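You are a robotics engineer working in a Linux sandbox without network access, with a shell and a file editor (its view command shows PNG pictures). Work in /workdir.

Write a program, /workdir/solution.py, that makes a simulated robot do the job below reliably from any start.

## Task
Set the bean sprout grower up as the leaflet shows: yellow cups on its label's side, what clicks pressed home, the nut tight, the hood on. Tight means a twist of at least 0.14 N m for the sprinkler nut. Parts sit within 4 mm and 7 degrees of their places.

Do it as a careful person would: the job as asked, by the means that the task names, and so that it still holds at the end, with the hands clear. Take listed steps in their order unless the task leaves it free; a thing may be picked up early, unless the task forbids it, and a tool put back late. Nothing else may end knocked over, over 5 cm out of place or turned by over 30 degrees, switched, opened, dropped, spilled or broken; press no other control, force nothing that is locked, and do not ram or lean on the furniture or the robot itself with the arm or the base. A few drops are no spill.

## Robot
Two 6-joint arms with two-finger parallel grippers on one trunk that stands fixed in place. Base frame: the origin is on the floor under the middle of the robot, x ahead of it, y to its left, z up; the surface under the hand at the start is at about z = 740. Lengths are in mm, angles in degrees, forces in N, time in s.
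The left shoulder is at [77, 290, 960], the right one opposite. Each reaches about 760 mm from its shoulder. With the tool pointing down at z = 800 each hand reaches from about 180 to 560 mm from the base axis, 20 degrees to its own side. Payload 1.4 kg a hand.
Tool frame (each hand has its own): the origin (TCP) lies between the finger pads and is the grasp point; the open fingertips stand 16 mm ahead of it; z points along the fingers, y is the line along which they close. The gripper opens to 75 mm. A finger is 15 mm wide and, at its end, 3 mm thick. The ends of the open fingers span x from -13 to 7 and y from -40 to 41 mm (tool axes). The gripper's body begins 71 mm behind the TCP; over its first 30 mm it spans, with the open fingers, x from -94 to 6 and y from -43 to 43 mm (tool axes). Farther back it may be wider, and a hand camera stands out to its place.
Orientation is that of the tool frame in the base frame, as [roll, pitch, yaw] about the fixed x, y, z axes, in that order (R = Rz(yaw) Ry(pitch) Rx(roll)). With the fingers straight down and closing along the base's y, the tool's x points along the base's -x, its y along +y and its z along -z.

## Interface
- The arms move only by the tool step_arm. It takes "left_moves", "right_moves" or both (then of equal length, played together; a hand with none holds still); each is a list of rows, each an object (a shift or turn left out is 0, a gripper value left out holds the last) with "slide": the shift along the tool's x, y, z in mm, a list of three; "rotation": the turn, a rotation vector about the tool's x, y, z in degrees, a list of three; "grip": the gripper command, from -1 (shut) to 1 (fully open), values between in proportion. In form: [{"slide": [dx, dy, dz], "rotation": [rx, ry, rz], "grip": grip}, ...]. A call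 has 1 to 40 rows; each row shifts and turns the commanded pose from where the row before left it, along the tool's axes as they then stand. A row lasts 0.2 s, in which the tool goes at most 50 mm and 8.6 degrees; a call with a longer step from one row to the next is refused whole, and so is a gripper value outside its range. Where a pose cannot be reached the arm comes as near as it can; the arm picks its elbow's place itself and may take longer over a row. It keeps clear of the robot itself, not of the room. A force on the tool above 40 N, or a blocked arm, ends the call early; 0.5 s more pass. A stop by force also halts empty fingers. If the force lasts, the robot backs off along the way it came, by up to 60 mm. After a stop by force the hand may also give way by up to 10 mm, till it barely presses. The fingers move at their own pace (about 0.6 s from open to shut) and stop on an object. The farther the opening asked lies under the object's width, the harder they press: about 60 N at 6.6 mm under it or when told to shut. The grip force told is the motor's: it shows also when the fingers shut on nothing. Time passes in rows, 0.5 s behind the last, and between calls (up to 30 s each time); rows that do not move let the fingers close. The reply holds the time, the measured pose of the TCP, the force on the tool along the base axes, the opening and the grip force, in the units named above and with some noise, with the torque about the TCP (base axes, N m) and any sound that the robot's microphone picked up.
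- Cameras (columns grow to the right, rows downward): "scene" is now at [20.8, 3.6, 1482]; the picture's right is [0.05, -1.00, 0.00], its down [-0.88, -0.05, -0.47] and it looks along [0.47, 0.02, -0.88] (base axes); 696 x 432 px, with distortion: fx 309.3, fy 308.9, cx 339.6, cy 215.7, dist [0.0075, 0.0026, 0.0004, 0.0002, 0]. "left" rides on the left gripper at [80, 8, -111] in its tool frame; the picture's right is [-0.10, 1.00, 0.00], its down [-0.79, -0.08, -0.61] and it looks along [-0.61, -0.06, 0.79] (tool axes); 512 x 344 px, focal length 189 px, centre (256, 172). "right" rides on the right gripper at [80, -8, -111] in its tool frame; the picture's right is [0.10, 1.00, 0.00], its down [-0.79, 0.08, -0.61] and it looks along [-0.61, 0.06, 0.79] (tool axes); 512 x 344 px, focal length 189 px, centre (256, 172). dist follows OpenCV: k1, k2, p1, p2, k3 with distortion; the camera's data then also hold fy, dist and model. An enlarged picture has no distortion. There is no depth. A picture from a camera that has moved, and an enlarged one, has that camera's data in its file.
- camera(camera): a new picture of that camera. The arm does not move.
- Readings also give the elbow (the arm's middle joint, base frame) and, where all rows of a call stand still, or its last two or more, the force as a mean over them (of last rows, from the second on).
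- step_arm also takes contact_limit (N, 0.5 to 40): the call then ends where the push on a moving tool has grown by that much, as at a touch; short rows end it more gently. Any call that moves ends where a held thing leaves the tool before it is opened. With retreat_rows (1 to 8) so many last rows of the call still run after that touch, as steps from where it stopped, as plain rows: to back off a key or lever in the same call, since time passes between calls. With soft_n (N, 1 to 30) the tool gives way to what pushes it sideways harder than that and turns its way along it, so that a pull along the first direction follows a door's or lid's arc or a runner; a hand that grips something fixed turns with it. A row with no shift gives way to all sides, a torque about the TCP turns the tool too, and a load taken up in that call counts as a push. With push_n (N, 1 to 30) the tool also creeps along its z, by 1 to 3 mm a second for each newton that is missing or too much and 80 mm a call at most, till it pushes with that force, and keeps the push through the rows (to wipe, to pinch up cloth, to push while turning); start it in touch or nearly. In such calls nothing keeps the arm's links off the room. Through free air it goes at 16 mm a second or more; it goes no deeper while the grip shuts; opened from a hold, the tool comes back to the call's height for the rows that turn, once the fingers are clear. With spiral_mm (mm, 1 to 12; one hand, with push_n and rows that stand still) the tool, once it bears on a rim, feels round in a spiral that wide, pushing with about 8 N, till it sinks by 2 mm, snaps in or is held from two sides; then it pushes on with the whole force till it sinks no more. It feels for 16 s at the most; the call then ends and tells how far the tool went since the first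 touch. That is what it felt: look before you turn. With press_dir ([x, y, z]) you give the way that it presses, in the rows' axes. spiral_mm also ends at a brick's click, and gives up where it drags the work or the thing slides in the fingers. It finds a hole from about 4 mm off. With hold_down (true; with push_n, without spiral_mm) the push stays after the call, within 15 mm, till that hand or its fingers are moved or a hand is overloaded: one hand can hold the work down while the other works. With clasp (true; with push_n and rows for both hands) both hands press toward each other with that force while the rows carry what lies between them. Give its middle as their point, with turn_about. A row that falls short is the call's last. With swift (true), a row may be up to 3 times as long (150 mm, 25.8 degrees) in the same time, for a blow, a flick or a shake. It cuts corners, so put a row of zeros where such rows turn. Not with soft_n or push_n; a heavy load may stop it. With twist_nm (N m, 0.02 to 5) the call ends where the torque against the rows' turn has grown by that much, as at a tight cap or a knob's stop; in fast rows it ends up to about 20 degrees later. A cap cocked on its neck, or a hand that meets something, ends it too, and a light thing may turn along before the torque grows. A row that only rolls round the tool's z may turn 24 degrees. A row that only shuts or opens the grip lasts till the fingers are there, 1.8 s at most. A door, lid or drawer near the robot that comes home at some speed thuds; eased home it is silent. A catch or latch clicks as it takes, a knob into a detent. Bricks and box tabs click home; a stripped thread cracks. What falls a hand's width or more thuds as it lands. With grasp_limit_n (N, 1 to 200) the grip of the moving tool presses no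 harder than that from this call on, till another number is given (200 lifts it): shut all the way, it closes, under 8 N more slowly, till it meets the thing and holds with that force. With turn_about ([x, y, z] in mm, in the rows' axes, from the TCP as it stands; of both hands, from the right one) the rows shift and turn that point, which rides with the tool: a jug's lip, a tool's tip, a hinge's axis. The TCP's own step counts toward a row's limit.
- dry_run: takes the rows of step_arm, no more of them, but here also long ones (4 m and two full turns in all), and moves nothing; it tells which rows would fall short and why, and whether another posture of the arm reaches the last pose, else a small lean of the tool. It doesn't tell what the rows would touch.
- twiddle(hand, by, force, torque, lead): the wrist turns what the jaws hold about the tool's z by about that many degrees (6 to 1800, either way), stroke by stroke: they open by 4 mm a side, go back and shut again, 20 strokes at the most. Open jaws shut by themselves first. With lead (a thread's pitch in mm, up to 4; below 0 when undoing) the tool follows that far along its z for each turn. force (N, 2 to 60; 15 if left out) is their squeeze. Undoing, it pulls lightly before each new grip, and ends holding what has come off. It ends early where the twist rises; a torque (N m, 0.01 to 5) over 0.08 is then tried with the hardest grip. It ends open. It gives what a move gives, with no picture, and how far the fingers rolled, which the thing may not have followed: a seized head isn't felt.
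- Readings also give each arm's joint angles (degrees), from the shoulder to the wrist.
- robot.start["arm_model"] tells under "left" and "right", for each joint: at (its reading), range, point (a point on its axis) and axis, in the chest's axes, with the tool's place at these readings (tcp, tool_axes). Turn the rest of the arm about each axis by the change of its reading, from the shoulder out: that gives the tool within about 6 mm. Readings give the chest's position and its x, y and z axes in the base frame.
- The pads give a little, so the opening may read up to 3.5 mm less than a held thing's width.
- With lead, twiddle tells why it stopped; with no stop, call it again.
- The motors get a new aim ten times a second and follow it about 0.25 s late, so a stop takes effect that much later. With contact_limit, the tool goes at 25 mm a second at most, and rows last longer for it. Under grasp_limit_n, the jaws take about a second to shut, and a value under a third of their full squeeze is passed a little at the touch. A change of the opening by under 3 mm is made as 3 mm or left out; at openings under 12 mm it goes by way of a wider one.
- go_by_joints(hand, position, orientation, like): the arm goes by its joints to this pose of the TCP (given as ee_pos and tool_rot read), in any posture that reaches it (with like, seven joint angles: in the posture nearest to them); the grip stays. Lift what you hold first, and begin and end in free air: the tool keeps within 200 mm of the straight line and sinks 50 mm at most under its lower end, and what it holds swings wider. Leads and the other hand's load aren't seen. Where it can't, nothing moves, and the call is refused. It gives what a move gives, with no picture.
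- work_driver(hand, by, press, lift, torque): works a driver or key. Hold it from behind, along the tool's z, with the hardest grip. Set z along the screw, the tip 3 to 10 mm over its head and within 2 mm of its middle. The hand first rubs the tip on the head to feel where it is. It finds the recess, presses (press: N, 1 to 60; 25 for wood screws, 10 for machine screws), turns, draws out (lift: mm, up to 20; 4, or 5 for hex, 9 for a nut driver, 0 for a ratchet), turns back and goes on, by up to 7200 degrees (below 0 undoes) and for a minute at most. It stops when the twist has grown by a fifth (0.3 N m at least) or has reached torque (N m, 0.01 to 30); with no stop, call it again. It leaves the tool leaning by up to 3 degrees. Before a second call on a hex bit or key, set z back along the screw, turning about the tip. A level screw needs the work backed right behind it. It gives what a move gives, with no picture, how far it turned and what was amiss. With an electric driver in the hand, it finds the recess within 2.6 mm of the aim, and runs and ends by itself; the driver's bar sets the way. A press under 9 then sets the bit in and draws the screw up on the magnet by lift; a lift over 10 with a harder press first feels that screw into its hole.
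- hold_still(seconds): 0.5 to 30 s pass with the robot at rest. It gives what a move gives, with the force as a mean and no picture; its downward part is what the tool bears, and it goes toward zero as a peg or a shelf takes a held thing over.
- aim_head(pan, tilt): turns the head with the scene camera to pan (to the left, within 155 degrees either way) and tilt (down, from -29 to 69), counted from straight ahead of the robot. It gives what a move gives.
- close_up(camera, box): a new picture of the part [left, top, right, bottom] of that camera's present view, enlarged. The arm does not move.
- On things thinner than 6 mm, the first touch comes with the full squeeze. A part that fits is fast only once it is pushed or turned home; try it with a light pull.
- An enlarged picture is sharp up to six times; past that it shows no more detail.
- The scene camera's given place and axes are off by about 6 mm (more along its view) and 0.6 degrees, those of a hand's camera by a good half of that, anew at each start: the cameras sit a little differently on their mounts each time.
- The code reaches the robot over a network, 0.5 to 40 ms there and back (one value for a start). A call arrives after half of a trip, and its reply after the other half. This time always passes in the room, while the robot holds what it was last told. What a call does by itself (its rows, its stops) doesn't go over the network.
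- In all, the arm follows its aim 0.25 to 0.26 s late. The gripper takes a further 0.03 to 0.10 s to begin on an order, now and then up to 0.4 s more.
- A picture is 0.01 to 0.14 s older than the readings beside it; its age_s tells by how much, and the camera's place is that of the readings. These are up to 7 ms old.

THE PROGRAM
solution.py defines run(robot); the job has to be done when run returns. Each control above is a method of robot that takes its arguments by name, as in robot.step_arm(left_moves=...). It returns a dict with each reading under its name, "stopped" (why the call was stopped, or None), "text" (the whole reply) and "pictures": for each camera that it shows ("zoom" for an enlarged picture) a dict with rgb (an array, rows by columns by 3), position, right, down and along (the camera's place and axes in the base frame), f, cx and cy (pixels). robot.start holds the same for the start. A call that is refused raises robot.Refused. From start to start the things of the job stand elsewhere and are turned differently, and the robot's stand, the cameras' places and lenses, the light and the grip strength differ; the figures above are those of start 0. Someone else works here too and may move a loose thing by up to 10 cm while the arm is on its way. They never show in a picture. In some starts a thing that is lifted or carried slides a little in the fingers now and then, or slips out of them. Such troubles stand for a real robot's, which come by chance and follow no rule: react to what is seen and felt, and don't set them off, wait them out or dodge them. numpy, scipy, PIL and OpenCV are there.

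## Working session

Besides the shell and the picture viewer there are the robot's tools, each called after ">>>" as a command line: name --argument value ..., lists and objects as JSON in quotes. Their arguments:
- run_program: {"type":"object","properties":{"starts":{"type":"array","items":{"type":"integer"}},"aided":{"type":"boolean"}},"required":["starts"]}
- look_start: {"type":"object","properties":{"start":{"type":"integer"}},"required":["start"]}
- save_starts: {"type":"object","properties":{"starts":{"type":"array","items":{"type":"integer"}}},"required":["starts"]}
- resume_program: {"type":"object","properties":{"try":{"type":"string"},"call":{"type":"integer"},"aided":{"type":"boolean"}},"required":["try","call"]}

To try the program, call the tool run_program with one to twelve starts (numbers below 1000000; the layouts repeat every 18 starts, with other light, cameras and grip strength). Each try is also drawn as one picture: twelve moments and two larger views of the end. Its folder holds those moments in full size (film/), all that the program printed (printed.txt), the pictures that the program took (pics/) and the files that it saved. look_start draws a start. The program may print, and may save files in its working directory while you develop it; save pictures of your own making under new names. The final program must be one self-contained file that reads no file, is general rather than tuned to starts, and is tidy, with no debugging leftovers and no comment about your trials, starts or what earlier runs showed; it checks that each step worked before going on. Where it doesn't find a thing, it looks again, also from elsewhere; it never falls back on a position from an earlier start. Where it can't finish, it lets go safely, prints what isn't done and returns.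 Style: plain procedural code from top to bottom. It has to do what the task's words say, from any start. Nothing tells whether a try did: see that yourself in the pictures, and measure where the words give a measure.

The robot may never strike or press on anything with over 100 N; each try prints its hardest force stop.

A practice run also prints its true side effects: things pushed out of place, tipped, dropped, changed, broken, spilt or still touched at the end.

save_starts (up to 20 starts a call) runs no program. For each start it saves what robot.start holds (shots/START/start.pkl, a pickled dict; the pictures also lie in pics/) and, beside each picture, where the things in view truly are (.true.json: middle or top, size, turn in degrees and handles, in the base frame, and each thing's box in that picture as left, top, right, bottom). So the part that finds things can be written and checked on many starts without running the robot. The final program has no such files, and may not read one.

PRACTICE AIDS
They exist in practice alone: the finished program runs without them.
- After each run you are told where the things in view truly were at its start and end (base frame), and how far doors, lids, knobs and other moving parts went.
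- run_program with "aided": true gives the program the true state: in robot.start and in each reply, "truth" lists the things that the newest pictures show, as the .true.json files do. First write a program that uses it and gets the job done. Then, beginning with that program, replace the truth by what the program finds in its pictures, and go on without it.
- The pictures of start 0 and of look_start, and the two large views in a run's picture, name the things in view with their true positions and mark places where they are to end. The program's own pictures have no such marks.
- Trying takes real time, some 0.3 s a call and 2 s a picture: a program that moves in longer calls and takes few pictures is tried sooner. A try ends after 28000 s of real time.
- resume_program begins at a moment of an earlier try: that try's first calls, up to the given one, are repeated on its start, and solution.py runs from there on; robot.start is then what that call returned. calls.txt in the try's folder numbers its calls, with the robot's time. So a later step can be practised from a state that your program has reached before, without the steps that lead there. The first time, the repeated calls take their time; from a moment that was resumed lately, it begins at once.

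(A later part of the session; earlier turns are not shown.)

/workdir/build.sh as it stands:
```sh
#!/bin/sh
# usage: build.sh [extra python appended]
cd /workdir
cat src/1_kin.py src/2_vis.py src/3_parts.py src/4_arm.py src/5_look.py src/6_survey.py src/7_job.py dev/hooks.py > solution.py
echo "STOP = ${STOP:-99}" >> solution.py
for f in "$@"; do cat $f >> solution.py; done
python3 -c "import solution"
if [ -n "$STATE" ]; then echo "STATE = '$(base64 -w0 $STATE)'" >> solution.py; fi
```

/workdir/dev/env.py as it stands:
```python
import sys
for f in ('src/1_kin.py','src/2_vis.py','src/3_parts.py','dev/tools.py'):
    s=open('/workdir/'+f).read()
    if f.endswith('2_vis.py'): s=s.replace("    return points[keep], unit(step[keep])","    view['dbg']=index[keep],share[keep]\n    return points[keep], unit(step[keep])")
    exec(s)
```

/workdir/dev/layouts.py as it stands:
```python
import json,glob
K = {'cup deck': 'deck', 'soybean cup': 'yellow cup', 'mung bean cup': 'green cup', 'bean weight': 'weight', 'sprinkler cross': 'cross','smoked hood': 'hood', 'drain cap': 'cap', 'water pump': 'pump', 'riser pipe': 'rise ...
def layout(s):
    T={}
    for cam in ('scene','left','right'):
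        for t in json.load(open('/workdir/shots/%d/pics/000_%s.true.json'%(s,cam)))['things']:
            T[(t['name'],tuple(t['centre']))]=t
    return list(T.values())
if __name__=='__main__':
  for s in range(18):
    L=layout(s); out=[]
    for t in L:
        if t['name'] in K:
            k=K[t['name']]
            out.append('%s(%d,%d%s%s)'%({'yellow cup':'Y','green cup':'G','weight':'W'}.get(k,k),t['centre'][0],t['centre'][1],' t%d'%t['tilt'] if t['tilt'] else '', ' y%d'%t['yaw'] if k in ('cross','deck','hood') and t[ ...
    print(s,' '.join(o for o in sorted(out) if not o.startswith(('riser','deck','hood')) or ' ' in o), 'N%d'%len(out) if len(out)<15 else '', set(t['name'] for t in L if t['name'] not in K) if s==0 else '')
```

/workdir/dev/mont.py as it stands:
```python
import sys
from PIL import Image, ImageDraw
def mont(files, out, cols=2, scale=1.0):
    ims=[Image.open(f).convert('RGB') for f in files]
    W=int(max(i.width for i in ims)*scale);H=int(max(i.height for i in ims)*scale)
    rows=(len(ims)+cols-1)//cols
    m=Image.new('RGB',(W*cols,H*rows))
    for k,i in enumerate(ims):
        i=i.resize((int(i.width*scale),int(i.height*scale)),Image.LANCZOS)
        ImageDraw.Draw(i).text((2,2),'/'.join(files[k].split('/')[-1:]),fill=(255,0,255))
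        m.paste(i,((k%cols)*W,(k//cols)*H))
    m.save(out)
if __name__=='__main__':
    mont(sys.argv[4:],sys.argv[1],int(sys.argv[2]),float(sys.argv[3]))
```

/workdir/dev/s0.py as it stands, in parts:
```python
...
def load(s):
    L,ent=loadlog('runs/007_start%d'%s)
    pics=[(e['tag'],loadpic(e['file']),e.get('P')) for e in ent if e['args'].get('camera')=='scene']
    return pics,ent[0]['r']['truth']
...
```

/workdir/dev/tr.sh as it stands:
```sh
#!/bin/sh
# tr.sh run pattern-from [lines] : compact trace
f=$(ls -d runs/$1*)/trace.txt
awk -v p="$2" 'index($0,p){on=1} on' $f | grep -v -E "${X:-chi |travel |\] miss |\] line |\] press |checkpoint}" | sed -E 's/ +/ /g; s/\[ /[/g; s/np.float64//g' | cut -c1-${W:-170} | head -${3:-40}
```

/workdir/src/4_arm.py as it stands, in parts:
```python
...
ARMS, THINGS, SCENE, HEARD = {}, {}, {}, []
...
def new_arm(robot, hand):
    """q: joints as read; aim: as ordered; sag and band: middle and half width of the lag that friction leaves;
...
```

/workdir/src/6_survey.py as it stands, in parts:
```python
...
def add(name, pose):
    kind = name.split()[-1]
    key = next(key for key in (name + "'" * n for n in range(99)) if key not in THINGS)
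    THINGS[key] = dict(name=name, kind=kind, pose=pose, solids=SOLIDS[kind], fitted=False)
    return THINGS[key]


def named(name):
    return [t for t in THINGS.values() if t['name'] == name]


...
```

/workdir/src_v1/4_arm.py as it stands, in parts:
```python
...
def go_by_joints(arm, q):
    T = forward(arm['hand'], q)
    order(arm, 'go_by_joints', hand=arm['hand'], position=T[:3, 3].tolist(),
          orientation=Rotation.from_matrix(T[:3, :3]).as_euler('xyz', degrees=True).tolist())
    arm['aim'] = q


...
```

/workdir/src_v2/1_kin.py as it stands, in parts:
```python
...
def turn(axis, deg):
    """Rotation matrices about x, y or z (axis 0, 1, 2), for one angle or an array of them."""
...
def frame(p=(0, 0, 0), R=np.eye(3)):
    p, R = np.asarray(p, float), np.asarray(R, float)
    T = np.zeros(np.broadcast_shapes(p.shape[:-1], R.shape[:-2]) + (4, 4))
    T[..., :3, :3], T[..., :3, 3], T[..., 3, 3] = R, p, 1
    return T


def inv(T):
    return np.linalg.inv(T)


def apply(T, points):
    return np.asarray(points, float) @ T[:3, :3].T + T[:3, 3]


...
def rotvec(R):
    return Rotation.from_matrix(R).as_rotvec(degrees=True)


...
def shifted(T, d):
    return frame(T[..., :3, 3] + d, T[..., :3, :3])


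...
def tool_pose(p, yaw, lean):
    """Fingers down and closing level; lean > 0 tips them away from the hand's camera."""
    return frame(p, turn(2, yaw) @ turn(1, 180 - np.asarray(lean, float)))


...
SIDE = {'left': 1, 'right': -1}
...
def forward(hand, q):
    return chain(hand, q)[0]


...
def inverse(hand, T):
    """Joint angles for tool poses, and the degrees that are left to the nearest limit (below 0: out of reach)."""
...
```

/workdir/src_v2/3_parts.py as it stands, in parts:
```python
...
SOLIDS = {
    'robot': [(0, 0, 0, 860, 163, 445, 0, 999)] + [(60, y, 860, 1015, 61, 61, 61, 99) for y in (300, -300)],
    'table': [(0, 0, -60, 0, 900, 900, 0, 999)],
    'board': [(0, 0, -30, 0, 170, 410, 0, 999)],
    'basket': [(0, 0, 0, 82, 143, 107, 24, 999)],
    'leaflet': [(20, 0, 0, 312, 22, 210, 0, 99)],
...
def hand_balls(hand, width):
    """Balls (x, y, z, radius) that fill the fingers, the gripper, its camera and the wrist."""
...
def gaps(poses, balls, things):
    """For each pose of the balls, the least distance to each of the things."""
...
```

```bash
cd /workdir && X="chi |checkpoint|\] line |\] press |\] miss " W=200 dev/tr.sh 037_start16 "===== drain" 150 | grep -v -E "v[0-9]+ (weight|cup|deck|hood|riser|cross|nut|board|basket|leaflet|tank) "
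```

```text
[0 0s] ===== drain cap
[4 4s] travel right [230. -480. 1020.] len 364 lack 0.0
[25 8s] v017 pump 0.74 [740.98 303.18 740.09] tilt 0 depth -4.0 raw 0.74 sup 0.74 col 0.93
[28 8s] v020 cap 0.88 [571.62 -325.84 748.99] tilt 0 depth -4.4 raw 0.88 sup 0.85 col 0.99
[29 8s] v021 mount 0.91 [-1.6 5.73 2.39]
[29 8s] travel left [492.52 65.39 899. ] len 493 lack 0.0
[31 47s] v022 sight 0.62 [-3.62 11.4 -3.31] [1.33 2.51 3.38] [18.71 18.21 13.6 2.45 2.72 3.68]
[32 47s] v023 sight 0.66 [0.66 0.11 0.47] [0.26 0.21 0.09] [2.98 2.81 2.73 0.65 0.59 0.83]
[32 47s] bias [-0.68 -0.36 0.04 -2.1 -0.58 -2.56 -7.06 2.8 -1.75]
[32 47s] travel left [230. 480. 1020.] len 509 lack 0.0
[34 53s] v024 mount 0.91 [-2.02 -1.16 4.98]
[34 53s] travel right [496.01 22.18 899.16] len 594 lack 0.0
[36 61s] v025 sight 0.69 [7.73 6.59 7.44] [-1.04 -2.21 -0.2 ] [18.56 18.68 14.84 2.56 2.69 3.62]
[37 61s] v026 sight 0.71 [0.14 -0.05 0.32] [-0.23 0.09 -0.08] [2.88 2.79 2.86 0.58 0.58 0.81]
[37 61s] bias [-0.97 0.37 0.38 0.44 2.32 0.33 -0.9 -4.79 -0.89]
[37 61s] stock missing [] tank [528, 46, 775] 0; hood [530, -176, 814] 0; deck [527, 271, 764] 0; green cup [392, 341, 777] 0; green cup' [355, -205, 776] 0; yellow cup [374, -112, 776] 0; yellow cup'
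[37 61s] grip left cap lean -35 yaw 0 0 cost inf inf inf
[37 61s] grip right cap lean 30 yaw 0 335 cost 182 85 95
[37 61s] travel right [547.12 -325.65 803.59] len 446 lack 0.0
[39 68s] v027 sight 0.90 [-7.07 -0.66 -2.6 ] [-1.03 0.26 -2.83] [5.7 4.01 2.88 1.09 1.13 2.07]
[42 72s] v028 near 0.89 [-0.68 0.74 0.42] [-0.18 -0.52 -5.76]
[45 75s] width 18.9
[47 77s] v029 load 0.54 [-1.46 0.89 -0.87] [-0. -0.35 1.85] [0.29 0.08 0.43 2.21 0.3 3.74] 18.9 26.4
[48 77s] v030 load 0.58 [-1.55 0.77 -0.8 ] [-6.44 -0.37 -8.69] [0.34 0.17 0.51 2.69 0.36 4.5 ] 18.9 26.4
[48 77s] TROUBLE out of the right arm's reach
[48 77s] ===== drain cap
[51 81s] travel right [564.23 -323.8 789.31] len 8 lack 0.0
[56 89s] travel right [230. -480. 1020.] len 415 lack 0.0
[73 93s] v043 pump 0.75 [741.04 303.2 740.08] tilt 0 depth -3.5 raw 0.75 sup 0.75 col 0.93
[75 93s] v045 cap 0.88 [571.89 -325.07 748.79] tilt 0 depth -4.4 raw 0.88 sup 0.84 col 0.99
[75 93s] stock missing [] tank [528, 46, 775] 0; hood [530, -176, 814] 0; deck [527, 271, 764] 0; green cup [392, 341, 777] 0; green cup' [355, -205, 777] 0; yellow cup [374, -112, 776] 0; yellow cup'
[75 93s] grip left cap lean -35 yaw 0 0 cost inf inf inf
[75 93s] grip right cap lean 30 yaw 0 335 cost 187 90 95
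[75 93s] travel right [547.39 -324.9 803.39] len 416 lack 0.0
[77 123s] v046 sight 0.92 [-1.78 1.01 -0.32] [-0.53 -0.07 -1.41] [4.5 4.01 2.93 1.11 1.15 2.09]
[79 125s] v047 near 0.88 [-0.13 -0.1 0.3 ] [3.39 0.48 -5.62]
[81 128s] width 18.5
[83 130s] v048 load 0.52 [0.33 -0.93 -0.19] [0.89 0.01 -0.8 ] [0.33 0.13 0.51 1.99 0.31 3.21] 18.5 25.8
[84 130s] v049 load 0.58 [0.58 -0.98 -0.55] [0.6 0.15 -1.78] [0.37 0.15 0.57 2.24 0.36 3.52] 18.5 25.8
[84 130s] travel right [526.06 0.29 806.56] len 556 lack 0.0
[86 136s] v050 load 0.53 [-0.05 0.05 0.07] [0.05 -0.18 0.25] [0.25 0.15 0.37 1.8 0.3 2.89] 18.5 26.3
[87 136s] v051 load 0.57 [-0.09 0.02 0.09] [0.06 -0.32 0.84] [0.34 0.14 0.52 1.93 0.4 3.47] 18.5 26.3
[88 136s] v052 sight 0.75 [0.85 1.68 2.57] [0.47 -0.2 -0.13] [3.29 3.11 3.06 0.63 0.65 0.81]
[90 140s] v053 sight 0.76 [-0.31 0.46 0.13] [0.07 0.05 0.11] [2.46 2.44 2.74 0.53 0.5 0.7 ]
[91 140s] v054 load 0.94 [-0.12 0.89 0.25] [-0.38 0.24 0.99] [0.13 0.08 0.19 1.2 0.19 2.01] 20.7 32.7
[91 140s] v055 base 0.72 [0.01 0. 0.06] [0.19 0.09 0.14 0.14 0.08 0.12]
[100 156s] lowered [-1.02 0.1 7.64] [0.84 0.05 -1.72] F [-4.9, -4.0, 3.1] w 20.7
[102 158s] pushed [-2.34 0.99 2.44] [0.76 0.25 -1.68] F [-0.7, -0.9, 0.5] w 20.7
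[103 159s] down [-0.16 -0.17 1.32] [0.14 0.07 -0.37] F [-1.7, 0.7, 2.9] w 20.7
[106 164s] REPLY step_arm None ['heard=snap']
[107 165s] eased [-2.2 1.49 0.92] [0.31 0.07 -0.06] F [-4.9, -4.1, -0.4] w 20.7
[111 168s] v056 sight 0.76 [-0.79 2.9 2. ] [-0.01 -0.17 0.15] [2.47 2.53 2.74 0.51 0.49 0.69]
[111 168s] v057 placed 0.94 [-0.44 0.13 0.73] [-0.01 0.02 0.06]
[111 168s] ===== pump
[111 168s] grip left pump lean 50 yaw 325 325 cost 264 116 116
[111 168s] grip right pump lean -35 yaw 0 0 cost inf inf inf
[111 168s] travel right [230. -480. 1020.] len 649 lack 0.0
[112 176s] travel left [703.52 304.41 800.3 ] len 559 lack 0.0
[114 182s] v058 sight 0.66 [5.11 -8.8 -2.4 ] [0.14 0.97 -0. ] [3.99 5.52 3.61 1.14 1.13 2.07]
[118 189s] v059 near 0.42 [1. -2.86 2.07] [6.52 2.39 -4.19]
[118 189s] TROUBLE out of the left arm's reach
[118 189s] ===== pump
[119 190s] travel left [230. 480. 1020.] len 597 lack 0.0
[137 198s] v072 pump 0.76 [742.61 303.61 739.98] tilt 0 depth -4.5 raw 0.76 sup 0.77 col 0.93
[138 198s] stock missing [] tank [527, 47, 775] 0; cap [527, -1, 766] 0; hood [530, -176, 814] 0; deck [527, 271, 764] 0; green cup [392, 341, 777] 0; green cup' [355, -205, 776] 0; yellow cup [374, -
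[138 198s] grip left pump lean 50 yaw 325 325 cost 290 143 116
[138 198s] grip right pump lean -35 yaw 0 0 cost inf inf inf
[138 198s] travel left [705.08 304.38 800.2 ] len 557 lack 0.0
[140 221s] v074 sight 0.65 [3.68 -3.48 -0.65] [0.44 0.48 0.46] [4.06 4.49 3.63 1.14 1.13 2.09]
[143 227s] v075 near 0.40 [0.37 -0.69 3.16] [5.35 1.03 -4.42]
[143 227s] TROUBLE out of the left arm's reach
[143 227s] ===== pump
[144 228s] travel left [230. 480. 1020.] len 595 lack 0.0
[162 237s] v088 pump 0.75 [742.69 303.64 739.89] tilt 0 depth -4.5 raw 0.75 sup 0.75 col 0.93
[163 237s] stock missing [] tank [527, 47, 775] 0; cap [527, -1, 766] 0; hood [530, -176, 814] 0; deck [527, 271, 764] 0; green cup [392, 341, 777] 0; green cup' [355, -205, 776] 0; yellow cup [374, -
[163 237s] grip left pump lean 50 yaw 325 325 cost 308 161 116
[163 237s] grip right pump lean -35 yaw 0 0 cost inf inf inf
[163 237s] travel left [705.16 304.35 800.11] len 558 lack 0.0
[165 260s] v090 sight 0.63 [2.99 -1.53 0.12] [0.46 0.46 0.54] [4.08 4.3 3.63 1.14 1.14 2.1 ]
[167 264s] v091 near 0.42 [2.35 -1.91 1.2 ] [0.1 -0.39 -8.02]
[167 264s] TROUBLE out of the left arm's reach
[167 264s] ===== pump
[168 266s] travel left [230. 480. 1020.] len 591 lack 0.0
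```

```bash
cd /workdir && for d in runs/037*; do echo $d $(ls -l --time-style=full-iso $d/trace.txt $d/film.png | awk '{print $7}' | cut -c1-8) $(ls $d/pics/*.png | wc -l); done; ls -l --time-style=full-iso runs/037_start9/v*0_*.jpg | awk '{print $7,$9}' | cut -c1-8,19- | head -5; du -sh runs; df -h /workdir | tail -1; tail -3 runs/037_start9/calls.txt
```

```text
runs/037_start0 00:00:00 20:56:28 228
runs/037_start16 00:00:00 20:30:21 232
runs/037_start2 00:00:00 20:37:07 237
runs/037_start4 00:00:00 20:30:46 149
runs/037_start6 00:00:00 20:17:06 44
runs/037_start9 00:00:00 21:55:18 387
20:12:59 runs/037_start9/v010_cup.jpg
20:14:16 runs/037_start9/v020_cap.jpg
20:15:24 runs/037_start9/v030_load.jpg
20:16:24 runs/037_start9/v040_weight.jpg
20:17:28 runs/037_start9/v050_load.jpg
1.5G	runs
/dev/vda        252G  4.6G   77G   6% /
1350 2543.0 s hold_still
1351 2544.0 s hold_still
1352 2548.8 s step_arm
```

```bash
cd /workdir && X="chi |checkpoint|\] line |\] press " W=330 dev/tr.sh 037_start4 "===== far left weight" 50
```

```text
[286 423s] ===== far left weight
[286 423s] grip left weight lean 5 yaw 310 335 cost 134 24 98
[286 423s] grip right weight lean 45 yaw 125 45 cost 159 55 83
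[286 423s] grip left weight lean 25 yaw 295 340 cost 111 27 83
[286 423s] grip right weight lean 35 yaw 110 45 cost 135 46 82
[286 423s] grip left weight lean 25 yaw 305 340 cost 109 25 83
[286 423s] grip right weight lean 35 yaw 90 45 cost 124 35 82
[286 423s] grip left weight lean 25 yaw 300 340 cost 109 26 83
[286 423s] grip right weight lean 35 yaw 70 45 cost 116 27 82
[286 423s] travel right [230. -480. 1020.] len 583 lack 0.0
[287 432s] travel left [257.4 125.96 815.69] len 412 lack 0.0
[289 436s] v127 sight 0.74 [-4.23 -1.83 0.95] [0.56 1. 1.22] [3.79 3.85 2.3 1.09 1.09 2.06]
[290 439s] miss [0.79 2.23 2.4 ]
[291 439s] v128 near 0.64 [0.46 -0.24 -0.05] [0.55 1. -4.45]
[292 440s] miss [-0.08 1.66 -3.41]
[293 441s] miss [-1.01 2.02 -2.92]
[294 442s] miss [-1.09 1.96 -2.89]
[295 443s] miss [-1.2 1.9 -2.95]
[296 444s] width 16.6
[298 446s] v129 load 0.64 [0.56 -0.07 0.87] [0.41 -0.56 0.5 ] [0.13 0.11 0.29 0.82 0.3 1.63] 16.6 28.7
[298 446s] travel left [479.17 145.39 892.08] len 307 lack 0.0
[300 450s] v130 load 0.62 [-0.03 -0.05 0.07] [-0.09 -0.07 0.12] [0.13 0.11 0.31 0.84 0.32 1.71] 16.6 28.7
[301 450s] v131 sight 0.56 [1.25 1.64 -0.18] [-0.23 0.07 0.38] [3.54 3.24 2.63 0.52 0.57 0.77]
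[303 453s] v132 sight 0.61 [0.59 1.1 0.22] [0.32 -0.2 0.1 ] [2.97 2.51 2.27 0.45 0.51 0.72]
[304 453s] v133 load 0.63 [-0.04 -0.03 0.06] [-0.04 -0.01 0.06] [0.13 0.11 0.3 0.83 0.32 1.68] 16.6 29.2
[304 453s] v134 base 0.81 [0.16 -0.24 -0.48] [0.12 0.09 0.12 0.12 0.11 0.97]
[311 463s] TROUBLE the left arm fell short
[311 463s] ===== far left weight
[314 467s] travel left [266.42 111.26 805.27] len 318 lack 0.0
[319 476s] travel left [230. 480. 1020.] len 388 lack 0.0
[323 481s] v135 hood 0.81 [441.21 -114.48 749.16] tilt 0 depth -3.1 raw 0.81 sup 0.81 col 0.90
[326 481s] v136 cross 0.82 [268.34 -246.68 749.1 ] tilt 0 depth -3.3 raw 0.82 sup 0.81 col 1.00
[327 481s] v137 weight 0.73 [265.14 115.17 749.87] tilt 0 depth -7.4 raw 0.73 sup 0.59 col 0.65
[328 481s] v138 weight 0.67 [217.07 252.77 749.74] tilt 0 depth -3.4 raw 0.67 sup 0.59 col 0.78
[329 481s] v139 weight 0.67 [242.4 183.77 750.3 ] tilt 0 depth -7.4 raw 0.67 sup 0.58 col 0.81
[330 481s] v140 weight 0.71 [301.76 33.34 750.33] tilt 0 depth -8.7 raw 0.71 sup 0.62 col 0.84
[331 481s] v141 nut 0.82 [519.58 -296.2 749.07] tilt 0 depth -0.7 raw 0.82 sup 0.70 col 0.88
[331 481s] stock missing [] tank [442, 106, 775] 0; deck [441, 106, 804] 0; green cup [482, 145, 809] 0; green cup' [482, 65, 809] 0; yellow cup [401, 66, 809] 0; yellow cup' [403, 147, 809] 0; riser [440, 106, 829] 0; pump [442, 107, 771] 0; cap [441, 58, 765] 0; hood [441, -114, 814] 0; cross [268, -247, 754] 0; weight [265, 1
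[331 481s] grip left weight lean 25 yaw 305 340 cost 109 25 83
[331 481s] grip right weight lean 35 yaw 95 50 cost 125 36 82
[331 481s] grip left weight lean 5 yaw 310 335 cost 134 24 98
[331 481s] grip right weight lean 45 yaw 125 45 cost 159 55 83
[331 481s] grip left weight lean 25 yaw 295 340 cost 111 27 83
[331 481s] grip right weight lean 35 yaw 110 50 cost 135 46 82
[331 481s] grip left weight lean 25 yaw 300 340 cost 109 26 83
[331 481s] grip right weight lean 35 yaw 70 50 cost 116 27 82
[331 481s] travel left [253.51 132.31 815.4 ] len 402 lack 0.0
[333 499s] v142 sight 0.74 [-4.73 -2.28 1.1 ] [0.73 0.99 2.03] [3.8 3.99 2.33 1.09 1.09 2.06]
[334 502s] miss [-3.29 -1.91 -3.25]
[335 502s] v143 near 0.58 [0.45 -0.1 -0.22] [-3.43 -3.09 -10.22]
```

```bash
cd /workdir && W=260 dev/tr.sh 037_start2 "===== near right weight" 40 | grep -v -E "v[0-9]+ (cup|deck|hood|riser|cross|nut|board|basket|leaflet|tank) " | head -20; W=200 dev/tr.sh 037_start2 "===== deck" 45 | tail -25
```

```text
[414 620s] ===== near right weight
[414 620s] grip left weight lean -35 yaw 0 0 cost inf inf inf
[414 620s] grip right weight lean -35 yaw 0 0 cost inf inf inf
[414 620s] move left weight inf None None
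[414 620s] move right weight inf None None
[414 620s] TROUBLE no hand can take the weight
[414 620s] ===== near right weight
[423 629s] v185 weight 0.65 [188.45 100.74 777.45] tilt 161 depth -34.0 raw 0.95 sup 0.94 col 0.73
[425 629s] stock missing [] tank [430, 44, 775] 1; pump [431, 44, 771] 1; cap [430, -4, 766] 1; deck [432, 44, 805] 1; green cup [473, 3, 809] 1; green cup' [473, 85, 809] 1; yellow cup [392, 4, 810] 1; yellow cup' [392, 84, 810] 1; riser [432, 43, 829] 1; wei
[425 629s] grip left weight lean -35 yaw 0 0 cost inf inf inf
[425 629s] grip right weight lean -35 yaw 0 0 cost inf inf inf
[425 629s] move left weight inf None None
[425 629s] move right weight inf None None
[425 629s] TROUBLE no hand can take the weight
[425 629s] ===== near right weight
[433 640s] v190 weight 0.05 [314.34 -129.57 771.13] tilt 77 depth 5.0 raw 0.10 sup 0.04 col 0.24
[434 640s] v191 weight 0.66 [188.44 100.58 776.99] tilt 161 depth -25.9 raw 0.96 sup 0.94 col 0.67
[436 640s] stock missing [] tank [430, 44, 775] 1; pump [431, 44, 771] 1; cap [430, -4, 766] 1; deck [432, 44, 805] 1; green cup [473, 3, 809] 1; green cup' [473, 85, 809] 1; yellow cup [392, 4, 810] 1; yellow cup' [392, 84, 810] 1; riser [432, 43, 829] 1; wei
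[436 640s] grip left weight lean -35 yaw 0 0 cost inf inf inf
[436 640s] grip right weight lean -35 yaw 0 0 cost inf inf inf
[148 215s] v067 placed 0.41 [1.07 -0.87 3.43] [1.37 -0.23 -0.19]
[148 215s] TROUBLE the deck does not sit right
[148 215s] ===== deck
[152 223s] v068 scenetank 0.54 [0.22 0.26 -0.51] [0. -0.01 0.05]
[152 223s] v069 placed 0.80 [1.51 -0.22 0.25] [-0.09 0.05 0.37]
[154 223s] v070 hood 0.80 [429.46 -178.03 749.24] tilt 0 depth 0.4 raw 0.80 sup 0.75 col 0.82
[157 223s] v071 cup 0.79 [257.75 233.6 749.33] tilt 0 depth -7.8 raw 0.79 sup 0.76 col 1.00
[158 223s] v072 cup 0.80 [254.13 -204.55 749. ] tilt 0 depth -7.3 raw 0.80 sup 0.78 col 0.94
[159 223s] v073 cup 0.81 [290.06 -111.81 748.98] tilt 0 depth -6.7 raw 0.81 sup 0.76 col 1.00
[160 223s] v074 cup 0.81 [253.48 508.36 739.86] tilt 0 depth -7.9 raw 0.81 sup 0.78 col 0.93
[161 223s] v075 cross 0.83 [255.7 -312.87 749.31] tilt 0 depth 4.2 raw 0.83 sup 0.81 col 0.96
[162 223s] v076 riser 0.79 [404.32 406.4 749.02] tilt 0 depth -3.4 raw 0.79 sup 0.75 col 0.86
[163 223s] v077 weight 0.82 [207.38 34.1 750.01] tilt 0 depth -5.6 raw 0.82 sup 0.76 col 0.82
[164 223s] v078 weight 0.86 [207.07 -119.21 750.13] tilt 0 depth -6.9 raw 0.86 sup 0.86 col 0.76
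[165 223s] v079 weight 0.71 [255.77 -30.49 749.93] tilt 0 depth -4.9 raw 0.71 sup 0.65 col 0.76
[166 223s] v080 weight 0.08 [249.27 537.15 741.15] tilt 0 depth 22.3 raw 0.27 sup 0.17 col 0.08
[167 223s] v081 weight 0.71 [189.05 100.58 778.53] tilt 160 depth -34.0 raw 0.95 sup 0.94 col 0.73
[168 223s] v082 nut 0.27 [392.99 712.49 749.28] tilt 47 depth 9.8 raw 0.32 sup 0.17 col 0.31
[169 223s] v083 nut 0.32 [311.22 703.45 759.66] tilt 134 depth 5.2 raw 0.32 sup 0.20 col 0.45
[170 223s] v084 nut 0.79 [445.7 -309.35 749.22] tilt 0 depth 2.1 raw 0.79 sup 0.74 col 0.84
[170 223s] stock missing [] tank [431, 44, 775] 0; pump [431, 44, 771] 0; cap [430, -4, 765] 0; deck [432, 43, 804] 0; hood [429, -178, 814] 0; green cup [258, 234, 777] 0; green cup' [254, -205, 776]
[170 223s] ===== riser
[170 223s] grip left riser lean 20 yaw 20 325 cost 50 25 25
[170 223s] grip right riser lean -35 yaw 0 0 cost inf inf inf
[172 248s] v085 sight 0.76 [5.54 1.54 -2.63] [0.58 -0.68 1.5 ] [4.67 4.18 2.41 1.08 1.12 2.06]
```

```bash
cd /workdir && python3 dev/mont.py /tmp/a.png 2 1.0 runs/037_start2/v081_weight.jpg runs/037_start2/v067_placed.jpg; sed -n 305,320p runs/037_start4/calls.txt; grep -n -A14 "v134 base" runs/037_start4/trace.txt | cut -c1-300; grep -E "TROUBLE|LAG|REPLY" runs/037_start4/trace.txt | cut -c1-500 | tail -22 | head -12
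```

```text
305 455.1 s step_arm
306 456.4 s step_arm
307 458.1 s step_arm
308 459.4 s step_arm
309 460.8 s step_arm
310 462.1 s step_arm
311 463.4 s step_arm
312 464.4 s hold_still
313 465.2 s go_by_joints
314 466.7 s step_arm
315 471.1 s step_arm
316 472.5 s step_arm
317 473.8 s step_arm
318 474.7 s step_arm
319 476.4 s step_arm
320 479.6 s step_arm
387:[304 453s] v134 base 0.81 [ 0.16 -0.24 -0.48] [0.12 0.09 0.12 0.12 0.11 0.97]
388-[304 453s] line [-5.39  5.54] gap 16.5
389-[305 455s] line [-2.6   3.66] gap 24.9
390-[306 456s] line [-4.19  2.99] gap 36.8
391-[307 458s] line [-4.7   2.78] gap 49.2
392-[308 459s] line [-6.1   3.44] gap 63.3
393-[309 461s] line [-5.73  2.29] gap 77.0
394-[310 462s] line [-5.66  2.01] gap 89.6
395-[311 463s] TROUBLE the left arm fell short
396-[311 463s] ===== far left weight
397-[314 467s] travel left [266.42 111.26 805.27] len 318 lack 0.0
398-[319 476s] travel left [ 230.  480. 1020.] len 388 lack 0.0
399-[323 481s] v135 hood 0.81 [ 441.21 -114.48  749.16] tilt 0 depth -3.1 raw 0.81 sup 0.81 col 0.90
400-[326 481s] v136 cross 0.82 [ 268.34 -246.68  749.1 ] tilt 0 depth -3.3 raw 0.82 sup 0.81 col 1.00
401-[327 481s] v137 weight 0.73 [265.14 115.17 749.87] tilt 0 depth -7.4 raw 0.73 sup 0.59 col 0.65
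[64 106s] REPLY step_arm None ['heard=snap']
[91 147s] REPLY step_arm None ['heard=snap']
[147 237s] LAG [-28.11  30.6   96.16  35.36  -1.33  -1.03] [-28.33  27.84  89.62  45.36  -0.68  -1.01] ['t: 237.4', 'the left tool went since the first touch: [0.5, 0.7, -0.1]'] [-5.0, 3.2, 8.9]
[147 237s] REPLY step_arm None ['the left tool went since the first touch=[0.5, 0.7, -0.1]']
[153 245s] REPLY step_arm None ['heard=snap']
[311 463s] TROUBLE the left arm fell short
[343 514s] TROUBLE the left arm fell short
[371 554s] LAG [-44.48   1.2  151.85   9.07  -8.91 -17.62] [-42.42   7.42 155.05  -1.23 -11.44 -18.25] ['t: 553.5'] [-0.5, 1.8, 0.7]
[371 554s] TROUBLE the left arm fell short
[373 554s] TROUBLE go_by_joints was refused: it found no way there; nothing moved
[375 556s] TROUBLE go_by_joints was refused: it found no way there; nothing moved
[377 557s] TROUBLE go_by_joints was refused: it found no way there; nothing moved
```

View /tmp/a.png

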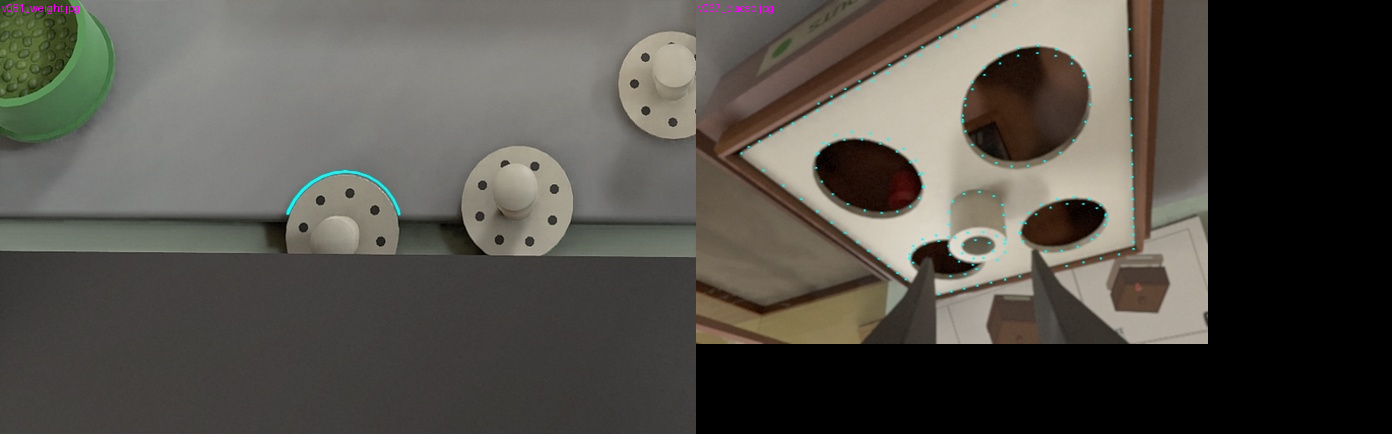

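```bash
cd /workdir
cat > dev/x2.py <<'E'

def run(robot):
    rng=np.random.default_rng(1); out=[]
    add('robot',frame())
    for hand in SIDE: ARMS[hand]=new_arm(robot,hand)
    for hand in SIDE: robot.go_by_joints(hand=hand,position=[300,SIDE[hand]*(300 if hand=='left' else 560),1000],orientation=[180,0,180])
    arm=ARMS['left']; T0=frame([300,300,1000],turn(1,180))
    t0=time.time()
    while len(out)<700:
        T=tool_pose([rng.uniform(170,330),rng.uniform(-100,600),rng.uniform(755,840)],rng.uniform(-150,150),rng.uniform(-35,55))
        q,room=inverse('left',T); A=shifted(T,[40,0,90]); qa,ra=inverse('left',A)
        if room<3 or ra<3: continue
        w=rng.choice([32,75]) if False else 75
        g=gaps(np.array([T,A]),hand_balls('left',w),named('robot'))[:,0]
        if not(-8<g[0]<40) or g[1]<40: continue
        rows=[];P=T0
        for X in forward('left',np.linspace(inverse('left',T0)[0],qa,5)[1:]).tolist()+[T]:
            X=np.array(X);s=inv(P)@X;P=X; rows.append(dict(slide=s[:3,3].tolist(),rotation=rotvec(s[:3,:3]).tolist()))
        try: r=robot.dry_run(left_moves=rows); text=r['text']
        except robot.Refused as e: text='REFUSED %s'%e
        out.append((T,q,g[0],text))
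        if len(out)<6: print(g[0],text[:400])
    pickle.dump(out,open('dry.pkl','wb'))
E
./build.sh dev/x2.py
```

```text
(no output)
```

>>> run_program --starts '[4]'

```text
start 4: the program ran to its end; ended at 19 s after 702 calls; force stops 0; side effects: none; picture: runs/038_start4/film.png
truly, at the start (base frame, mm): cup deck middle [430.0, 325.0, 764.0], turned -90.0 degrees; soybean cup middle [268.0, 502.0, 776.0], turned -43.0 degrees; bean weight middle [201.0, 245.0, 764.0], turned -75.0 degrees; soybean cup middle [255.0, -60.0, 776.0], turned -90.0 degrees; bean weight middle [227.0, 176.0, 764.0], turned -111.0 degrees; mung bean cup middle [290.0, -145.0, 776.0], turned 174.0 degrees; bean weight middle [255.0, 101.0, 764.0], turned -90.0 degrees; mung bean cup middle [255.0, 340.0, 776.0], turned -90.0 degrees; bean weight middle [288.0, 25.0, 764.0], turned -4.0 degrees; sprinkler cross middle [255.0, -255.0, 762.0], turned -90.0 degrees; smoked hood middle [430.0, -122.0, 813.0], turned -90.0 degrees; drain cap middle [441.0, -296.0, 759.0], turned 102.0 degrees; water pump middle [575.0, 385.0, 755.0], turned 75.0 degrees; riser pipe middle [400.0, 462.0, 802.0], turned -90.0 degrees; sprinkler nut middle [509.0, -304.0, 756.0], turned 88.0 degrees; grey sprouter board middle [370.0, 100.0, 754.0], turned -90.0 degrees
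truly, at the end (base frame, mm): cup deck middle [430.0, 325.0, 764.0], turned -90.0 degrees; soybean cup middle [268.0, 502.0, 776.0], turned -43.0 degrees; bean weight middle [201.0, 245.0, 764.0], turned -75.0 degrees; soybean cup middle [255.0, -60.0, 776.0], turned -90.0 degrees; bean weight middle [227.0, 176.0, 764.0], turned -111.0 degrees; mung bean cup middle [290.0, -145.0, 776.0], turned 174.0 degrees; bean weight middle [255.0, 101.0, 764.0], turned -90.0 degrees; mung bean cup middle [255.0, 340.0, 776.0], turned -90.0 degrees; bean weight middle [288.0, 25.0, 764.0], turned -4.0 degrees; sprinkler cross middle [255.0, -255.0, 762.0], turned -90.0 degrees; smoked hood middle [430.0, -122.0, 813.0], turned -90.0 degrees; drain cap middle [441.0, -296.0, 759.0], turned 102.0 degrees; water pump middle [575.0, 385.0, 755.0], turned 75.0 degrees; riser pipe middle [400.0, 462.0, 802.0], turned -90.0 degrees; sprinkler nut middle [509.0, -304.0, 756.0], turned 88.0 degrees; grey sprouter board middle [370.0, 100.0, 754.0], turned -90.0 degrees
11.840476988560066 every row is in reach
25.72805489001548 every row is in reach
-0.8061673687383184 left hand would fall short: row 5 (row 5: the arm would meet the robot's body; short by 13.0 mm and 0.0 degrees; no clear posture reaches the last pose from here; it does with the tool turned by [13.0, 8.0, 3.0] degrees about the base axes)
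9.545258464412438 every row is in reach
3.066016997260756 every row is in reach
```

```bash
cd /workdir && cat > /tmp/t2.py <<'E'
exec(open('/workdir/dev/env.py').read())
import re
D=pickle.load(open('runs/038_start4/dry.pkl','rb'))
g=np.array([d[2] for d in D]); bad=np.array(['row 5' in d[3] for d in D]); other=[d[3] for d in D if 'every' not in d[3] and 'row 5: the arm would meet the robot' not in d[3]]
print(len(other),other[:3])
for a in range(-8,40,3):
    m=(g>=a)&(g<a+3); print(a,m.sum(),bad[m].sum())
B=hand_balls('left',75); R=dict(pose=frame(),solids=SOLIDS['robot'])
for T,q,gg,t in D:
    if 'row 5' in t and gg>4 or 'row 5' not in t and gg<-2:
        k=np.argmin([gaps(T[None],b[None],[R])[0,0] for b in B]); print('%.1f'%gg,B[k].round(),apply(T,B[k,:3]).round(),q.round(),re.findall('short by ([\d.]+)',t))
E
python3 /tmp/t2.py | head -70
```

```text
0 []
-8 44 36
-5 45 28
-2 44 14
1 47 5
4 49 0
7 42 0
10 45 0
13 41 0
16 44 0
19 42 0
22 47 0
25 47 0
28 43 0
31 33 0
34 47 0
37 40 0
-2.4 [ -9. -53. -58.  15.] [176. 433. 850.] [ 30.   7. 148.  24.   9. -98.] []
-3.3 [ -2. -45. -33.   8.] [168. 446. 856.] [ 38.   2. 142.  36.   4. -88.] []
-4.4 [  90.    9. -121.   17.] [176. -84. 849.] [-59.  50.  84.  38.  15.  62.] []
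-3.6 [ -9. -53. -58.  15.] [174. 447. 863.] [ 47.   7. 139.  35. -13. -98.] []
-6.8 [-32.  53. -58.  15.] [163. 448. 868.] [ 58.   9. 138.  36.  -9.  68.] []
-5.8 [-38.  48. -45.  10.] [160. 448. 863.] [ 54.   3. 141.  35.  -0.  74.] []
-3.4 [-56.  53. -58.  15.] [175. 442. 850.] [ 42.  10. 142.  34.  -7.  51.] []
-6.1 [  90.    9. -121.   17.] [161.  13. 871.] [-52.  22. 122.  30.  25.  76.] []
-5.3 [  90.    9. -121.   17.] [109. 439. 872.] [ 40. -17. 160.  17. -28. -51.] []
-7.8 [  90.    9. -121.   17.] [159. 429. 869.] [ 47.   3. 147.  -2.  -2.  -4.] []
-5.7 [  90.    9. -121.   17.] [174. 134. 863.] [-39.   0. 146.   9.  35.  52.] []
-3.5 [  90.    9. -121.   17.] [140. 121. 873.] [-48.  -2. 146.  14.  34.  54.] []
-2.7 [  90.    9. -121.   17.] [149. 422. 874.] [ 53.   6. 144.   5.   2.   3.] []
-4.8 [  90.    9. -121.   17.] [159. 310. 872.] [ 31. -25. 164.  10.  24.  33.] []
-4.6 [  90.    9. -121.   17.] [164. 340. 872.] [ 29.   1. 152.   6.   5.  12.] []
-3.5 [  90.    9. -121.   17.] [112. 418. 873.] [ 48.  -1. 152.   5.  -8. -17.] []
-3.9 [  90.    9. -121.   17.] [ 92.  72. 873.] [-60.   6. 140.  25.  30.  72.] []
-5.8 [  90.    9. -121.   17.] [129. 439. 871.] [ 59.  -3. 151.  -5.  -2.  -2.] []
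-3.5 [-79.  53. -58.  15.] [173. 372. 867.] [ 14.  -7. 154.  34.  -3.  75.] []
-2.6 [  90.    9. -121.   17.] [177. 316. 807.] [-13.   9. 165. -26. -13. -19.] []
-2.5 [-56. -53. -58.  15.] [173. -56. 868.] [-60.  26. 121.   9. -18. -35.] []
-4.4 [  90.    9. -121.   17.] [ 143. -152.  873.] [-70.  48.  73.  66.  36. 102.] []
-6.2 [  90.    9. -121.   17.] [ 66. 436. 871.] [ 62. -13. 159.   6. -20. -32.] []
-3.0 [ -9. -53. -58.  15.] [162. 452. 870.] [ 73.  -4. 152.  15. -29. -56.] []
-4.2 [ -9.  53. -58.  15.] [173. 449. 864.] [ 41.   5. 142.  30.   1.  21.] []/tmp/t2.py:11: SyntaxWarning: invalid escape sequence '\d'
  k=np.argmin([gaps(T[None],b[None],[R])[0,0] for b in B]); print('%.1f'%gg,B[k].round(),apply(T,B[k,:3]).round(),q.round(),re.findall('short by ([\d.]+)',t))
```

```bash
cd /workdir && X="chi |checkpoint|\] press |travel|sight|grip |\] miss " W=150 dev/tr.sh 037_start9 "===== nut" 75
```

```text
[525 742s] ===== nut
[530 752s] v225 near 0.90 [-0.79 0.94 1.43] [3.22 -4.17 -5.36]
[532 755s] width 27.0
[534 756s] v226 load 0.71 [-0.95 -0.27 1.48] [1.32 1.23 3.73] [0.23 0.08 0.34 0.45 0.26 0.44] 27.0 28.4
[536 762s] v227 load 0.77 [-0.16 -0.09 0.25] [0.85 -0.08 0.66] [0.18 0.06 0.29 0.34 0.27 0.3 ] 27.0 29.2
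[540 765s] v230 load 0.81 [0.07 -0.02 -0.1 ] [0.16 0.06 0.03] [0.17 0.05 0.27 0.31 0.25 0.29] 27.0 29.2
[540 765s] v231 base 0.47 [-0.14 0.65 -0.02] [1.42 1.45 1.53 1.24 1.25 7.52]
[540 765s] line [-0.7 -1.52] gap 5.6
[541 768s] line [-0.1 1.01] gap 4.2
[542 770s] line [-0.96 -0.9 ] gap 4.4
[543 772s] line [0.43 -0.12] gap 3.0
[544 773s] lowered [-0.52 -0.16 6.35] [-0.06 0.36 -1.94] F [-3.1, -1.8, 6.3] w 27.0
[546 776s] pushed [-0.09 -0.04 7.23] [0.04 0.34 -1.94] F [-2.3, -0.3, 2.4] w 27.0
[547 794s] LAG [28.41 18.12 101.74 30.67 4.7 9.64] [28.2 21.82 94.82 39.14 5.01 10.49] ['t: 793.6', 'the right tool went since the first touch: [0.4, 
[547 794s] REPLY step_arm None ['the right tool went since the first touch=[0.4, 0.9, 0.2]']
[548 794s] felt [0.15 3.06 8.05] [4.51 -2.42 -2.09] F [-0.8, -0.2, 0.5] w 27.0
[551 796s] v233 load 0.78 [-0.03 -0. 0.05] [0.01 0.25 -0.05] [0.17 0.06 0.27 0.31 0.26 0.29] 27.0 29.5
[551 796s] v234 base 0.32 [-0.01 0.4 -0.01] [1.48 1.54 1.38 1.14 1.13 8.42]
[551 796s] line [1.58 1.86] gap 11.3
[552 798s] line [0.44 0.49] gap 11.6
[553 800s] line [-0.63 -0.83] gap 11.9
[554 801s] line [0.72 0.4 ] gap 11.9
[555 803s] line [0.25 -0.54] gap 11.7
[556 804s] line [0. -0.22] gap 11.7
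[557 806s] lowered [-0.08 0.22 7.25] [-0.68 -0.7 0.99] F [-3.7, -3.4, 4.3] w 27.0
[559 809s] pushed [1.35 0.16 8.52] [-0.48 -0.74 0.89] F [-0.3, 0.8, 0.4] w 27.0
[560 826s] LAG [28.52 16.48 104.49 27.51 4.9 13.26] [28.5 22.47 94.24 39.37 5.15 13. ] ['t: 826.2', 'the right tool went since the first touch: [0.4, 
[560 826s] REPLY step_arm None ['the right tool went since the first touch=[0.4, 1.2, 0.4]']
[561 827s] felt [2.15 3.76 9.42] [6.29 -4.66 1.3 ] F [0.0, 0.2, 2.2] w 27.0
[564 828s] v236 load 0.80 [-0.01 0.01 -0.01] [-0.06 0.18 -0.07] [0.17 0.05 0.26 0.3 0.25 0.28] 27.0 29.3
[564 828s] v237 base 0.49 [-0.25 0.46 0.08] [1.31 1.36 1.26 1.1 1.07 7.57]
[564 828s] line [-0.06 0.57] gap 6.9
[565 831s] line [1.47 -1. ] gap 6.8
[566 833s] line [-0.55 1.51] gap 6.5
[567 834s] line [0.22 0. ] gap 7.0
[568 836s] lowered [-0.21 0.08 6.77] [-0.79 -0.06 -0.69] F [-4.1, -3.0, 4.3] w 27.0
[570 839s] pushed [0.04 0.5 8.35] [-0.72 -0.17 -0.63] F [-0.1, -0.8, 0.5] w 27.0
[571 856s] LAG [27.89 16.41 104.78 27.04 5.73 11.55] [28.49 22.3 94.62 38.88 5.37 11.18] ['t: 856.1', 'the right tool went since the first touch: [0.6
[571 856s] REPLY step_arm None ['the right tool went since the first touch=[0.6, 1.1, 0.4]']
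[572 857s] felt [1.89 4.1 8.69] [6.54 -3.07 -0.19] F [0.3, 0.1, 2.4] w 27.0
[575 858s] v239 load 0.80 [-0.02 -0. 0.01] [-0.04 0.22 -0.06] [0.17 0.05 0.26 0.3 0.24 0.29] 27.0 28.9
[575 858s] v240 base 0.50 [-0.29 0.58 -0.02] [1.3 1.36 1.15 1.07 1.03 8.02]
[575 858s] line [0.98 1.86] gap 7.0
[576 861s] line [2.08 -1.55] gap 7.0
[577 863s] line [0.31 0.51] gap 7.2
[578 864s] line [0.24 0.13] gap 7.3
[579 866s] lowered [-0.16 0.18 6.91] [-0.16 0.2 0.03] F [-4.7, -3.0, 3.9] w 27.0
[581 869s] pushed [-0.3 0.6 8.18] [-0.06 0.17 0.03] F [-1.3, -0.6, 0.5] w 27.0
[582 887s] LAG [28.11 17.55 104.24 26.38 6.02 12.11] [28.28 21.93 95.2 37.98 5.91 11.95] ['t: 886.8', 'the right tool went since the first touch: [1.4
[582 887s] REPLY step_arm None ['the right tool went since the first touch=[1.4, 2.2, -3.3]']
[583 888s] felt [2.84 8.73 5.44] [6.49 -3.11 0.34] F [-0.9, -1.2, 2.3] w 27.0
[586 889s] v242 load 0.81 [-0.03 0. -0.02] [-0.07 0.66 -0.04] [0.17 0.06 0.26 0.3 0.24 0.28] 27.0 28.9
[586 889s] v243 base 0.30 [-0.07 0.71 0.08] [1.46 1.51 1.28 1.08 1.08 8.48]
[586 889s] line [-0.47 0.59] gap 8.8
[587 892s] line [1.52 -1.61] gap 8.7
[588 893s] line [1.66 0.65] gap 8.3
[589 895s] line [-0.54 -0.66] gap 9.2
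[590 897s] line [-1.43 -1.1 ] gap 9.2
[591 898s] line [1. -0.05] gap 8.7
[592 900s] line [-3.28 -1.43] gap 9.6
[593 902s] line [2.54 1.25] gap 8.0
[594 903s] line [1.72 1.34] gap 8.2
[595 905s] line [-1.36 -0.72] gap 9.1
[596 906s] line [-2.38 -1.58] gap 9.5
[597 908s] line [1.63 0.18] gap 8.5
[599 911s] lowered [1.5 0.09 7.15] [-0.85 -0.5 0.21] F [-4.6, -2.5, 3.7] w 27.0
[601 914s] pushed [0.95 0.78 8.52] [-0.77 -0.61 0.37] F [1.0, 1.1, 1.2] w 27.0
[602 932s] LAG [28.2 15.95 105.62 25.7 5.25 12.25] [28.44 21.83 95.46 37.74 5.05 11.91] ['t: 931.7', 'the right tool went since the first touch: [0.6,
[602 932s] REPLY step_arm None ['the right tool went since the first touch=[0.6, 1.2, 0.4]']
[603 932s] felt [2.89 5. 8.79] [6.41 -3.94 0.59] F [-2.1, -0.8, 1.2] w 27.0
[603 932s] TROUBLE the nut does not go in
[603 932s] ===== nut
[614 951s] v244 hood 0.87 [431.13 -322.71 749.17] tilt 0 depth 1.0 raw 0.87 sup 0.83 col 0.85
[617 951s] v245 nut 0.83 [387.74 -517.59 747.06] tilt 34 depth -1.2 raw 0.83 sup 0.76 col 0.97
[617 951s] stock missing [] tank [429, -100, 774] 0; cap [429, -148, 765] 0; deck [431, -101, 804] 0; green cup [471, -142, 809] 0; green cup' [470, -
```

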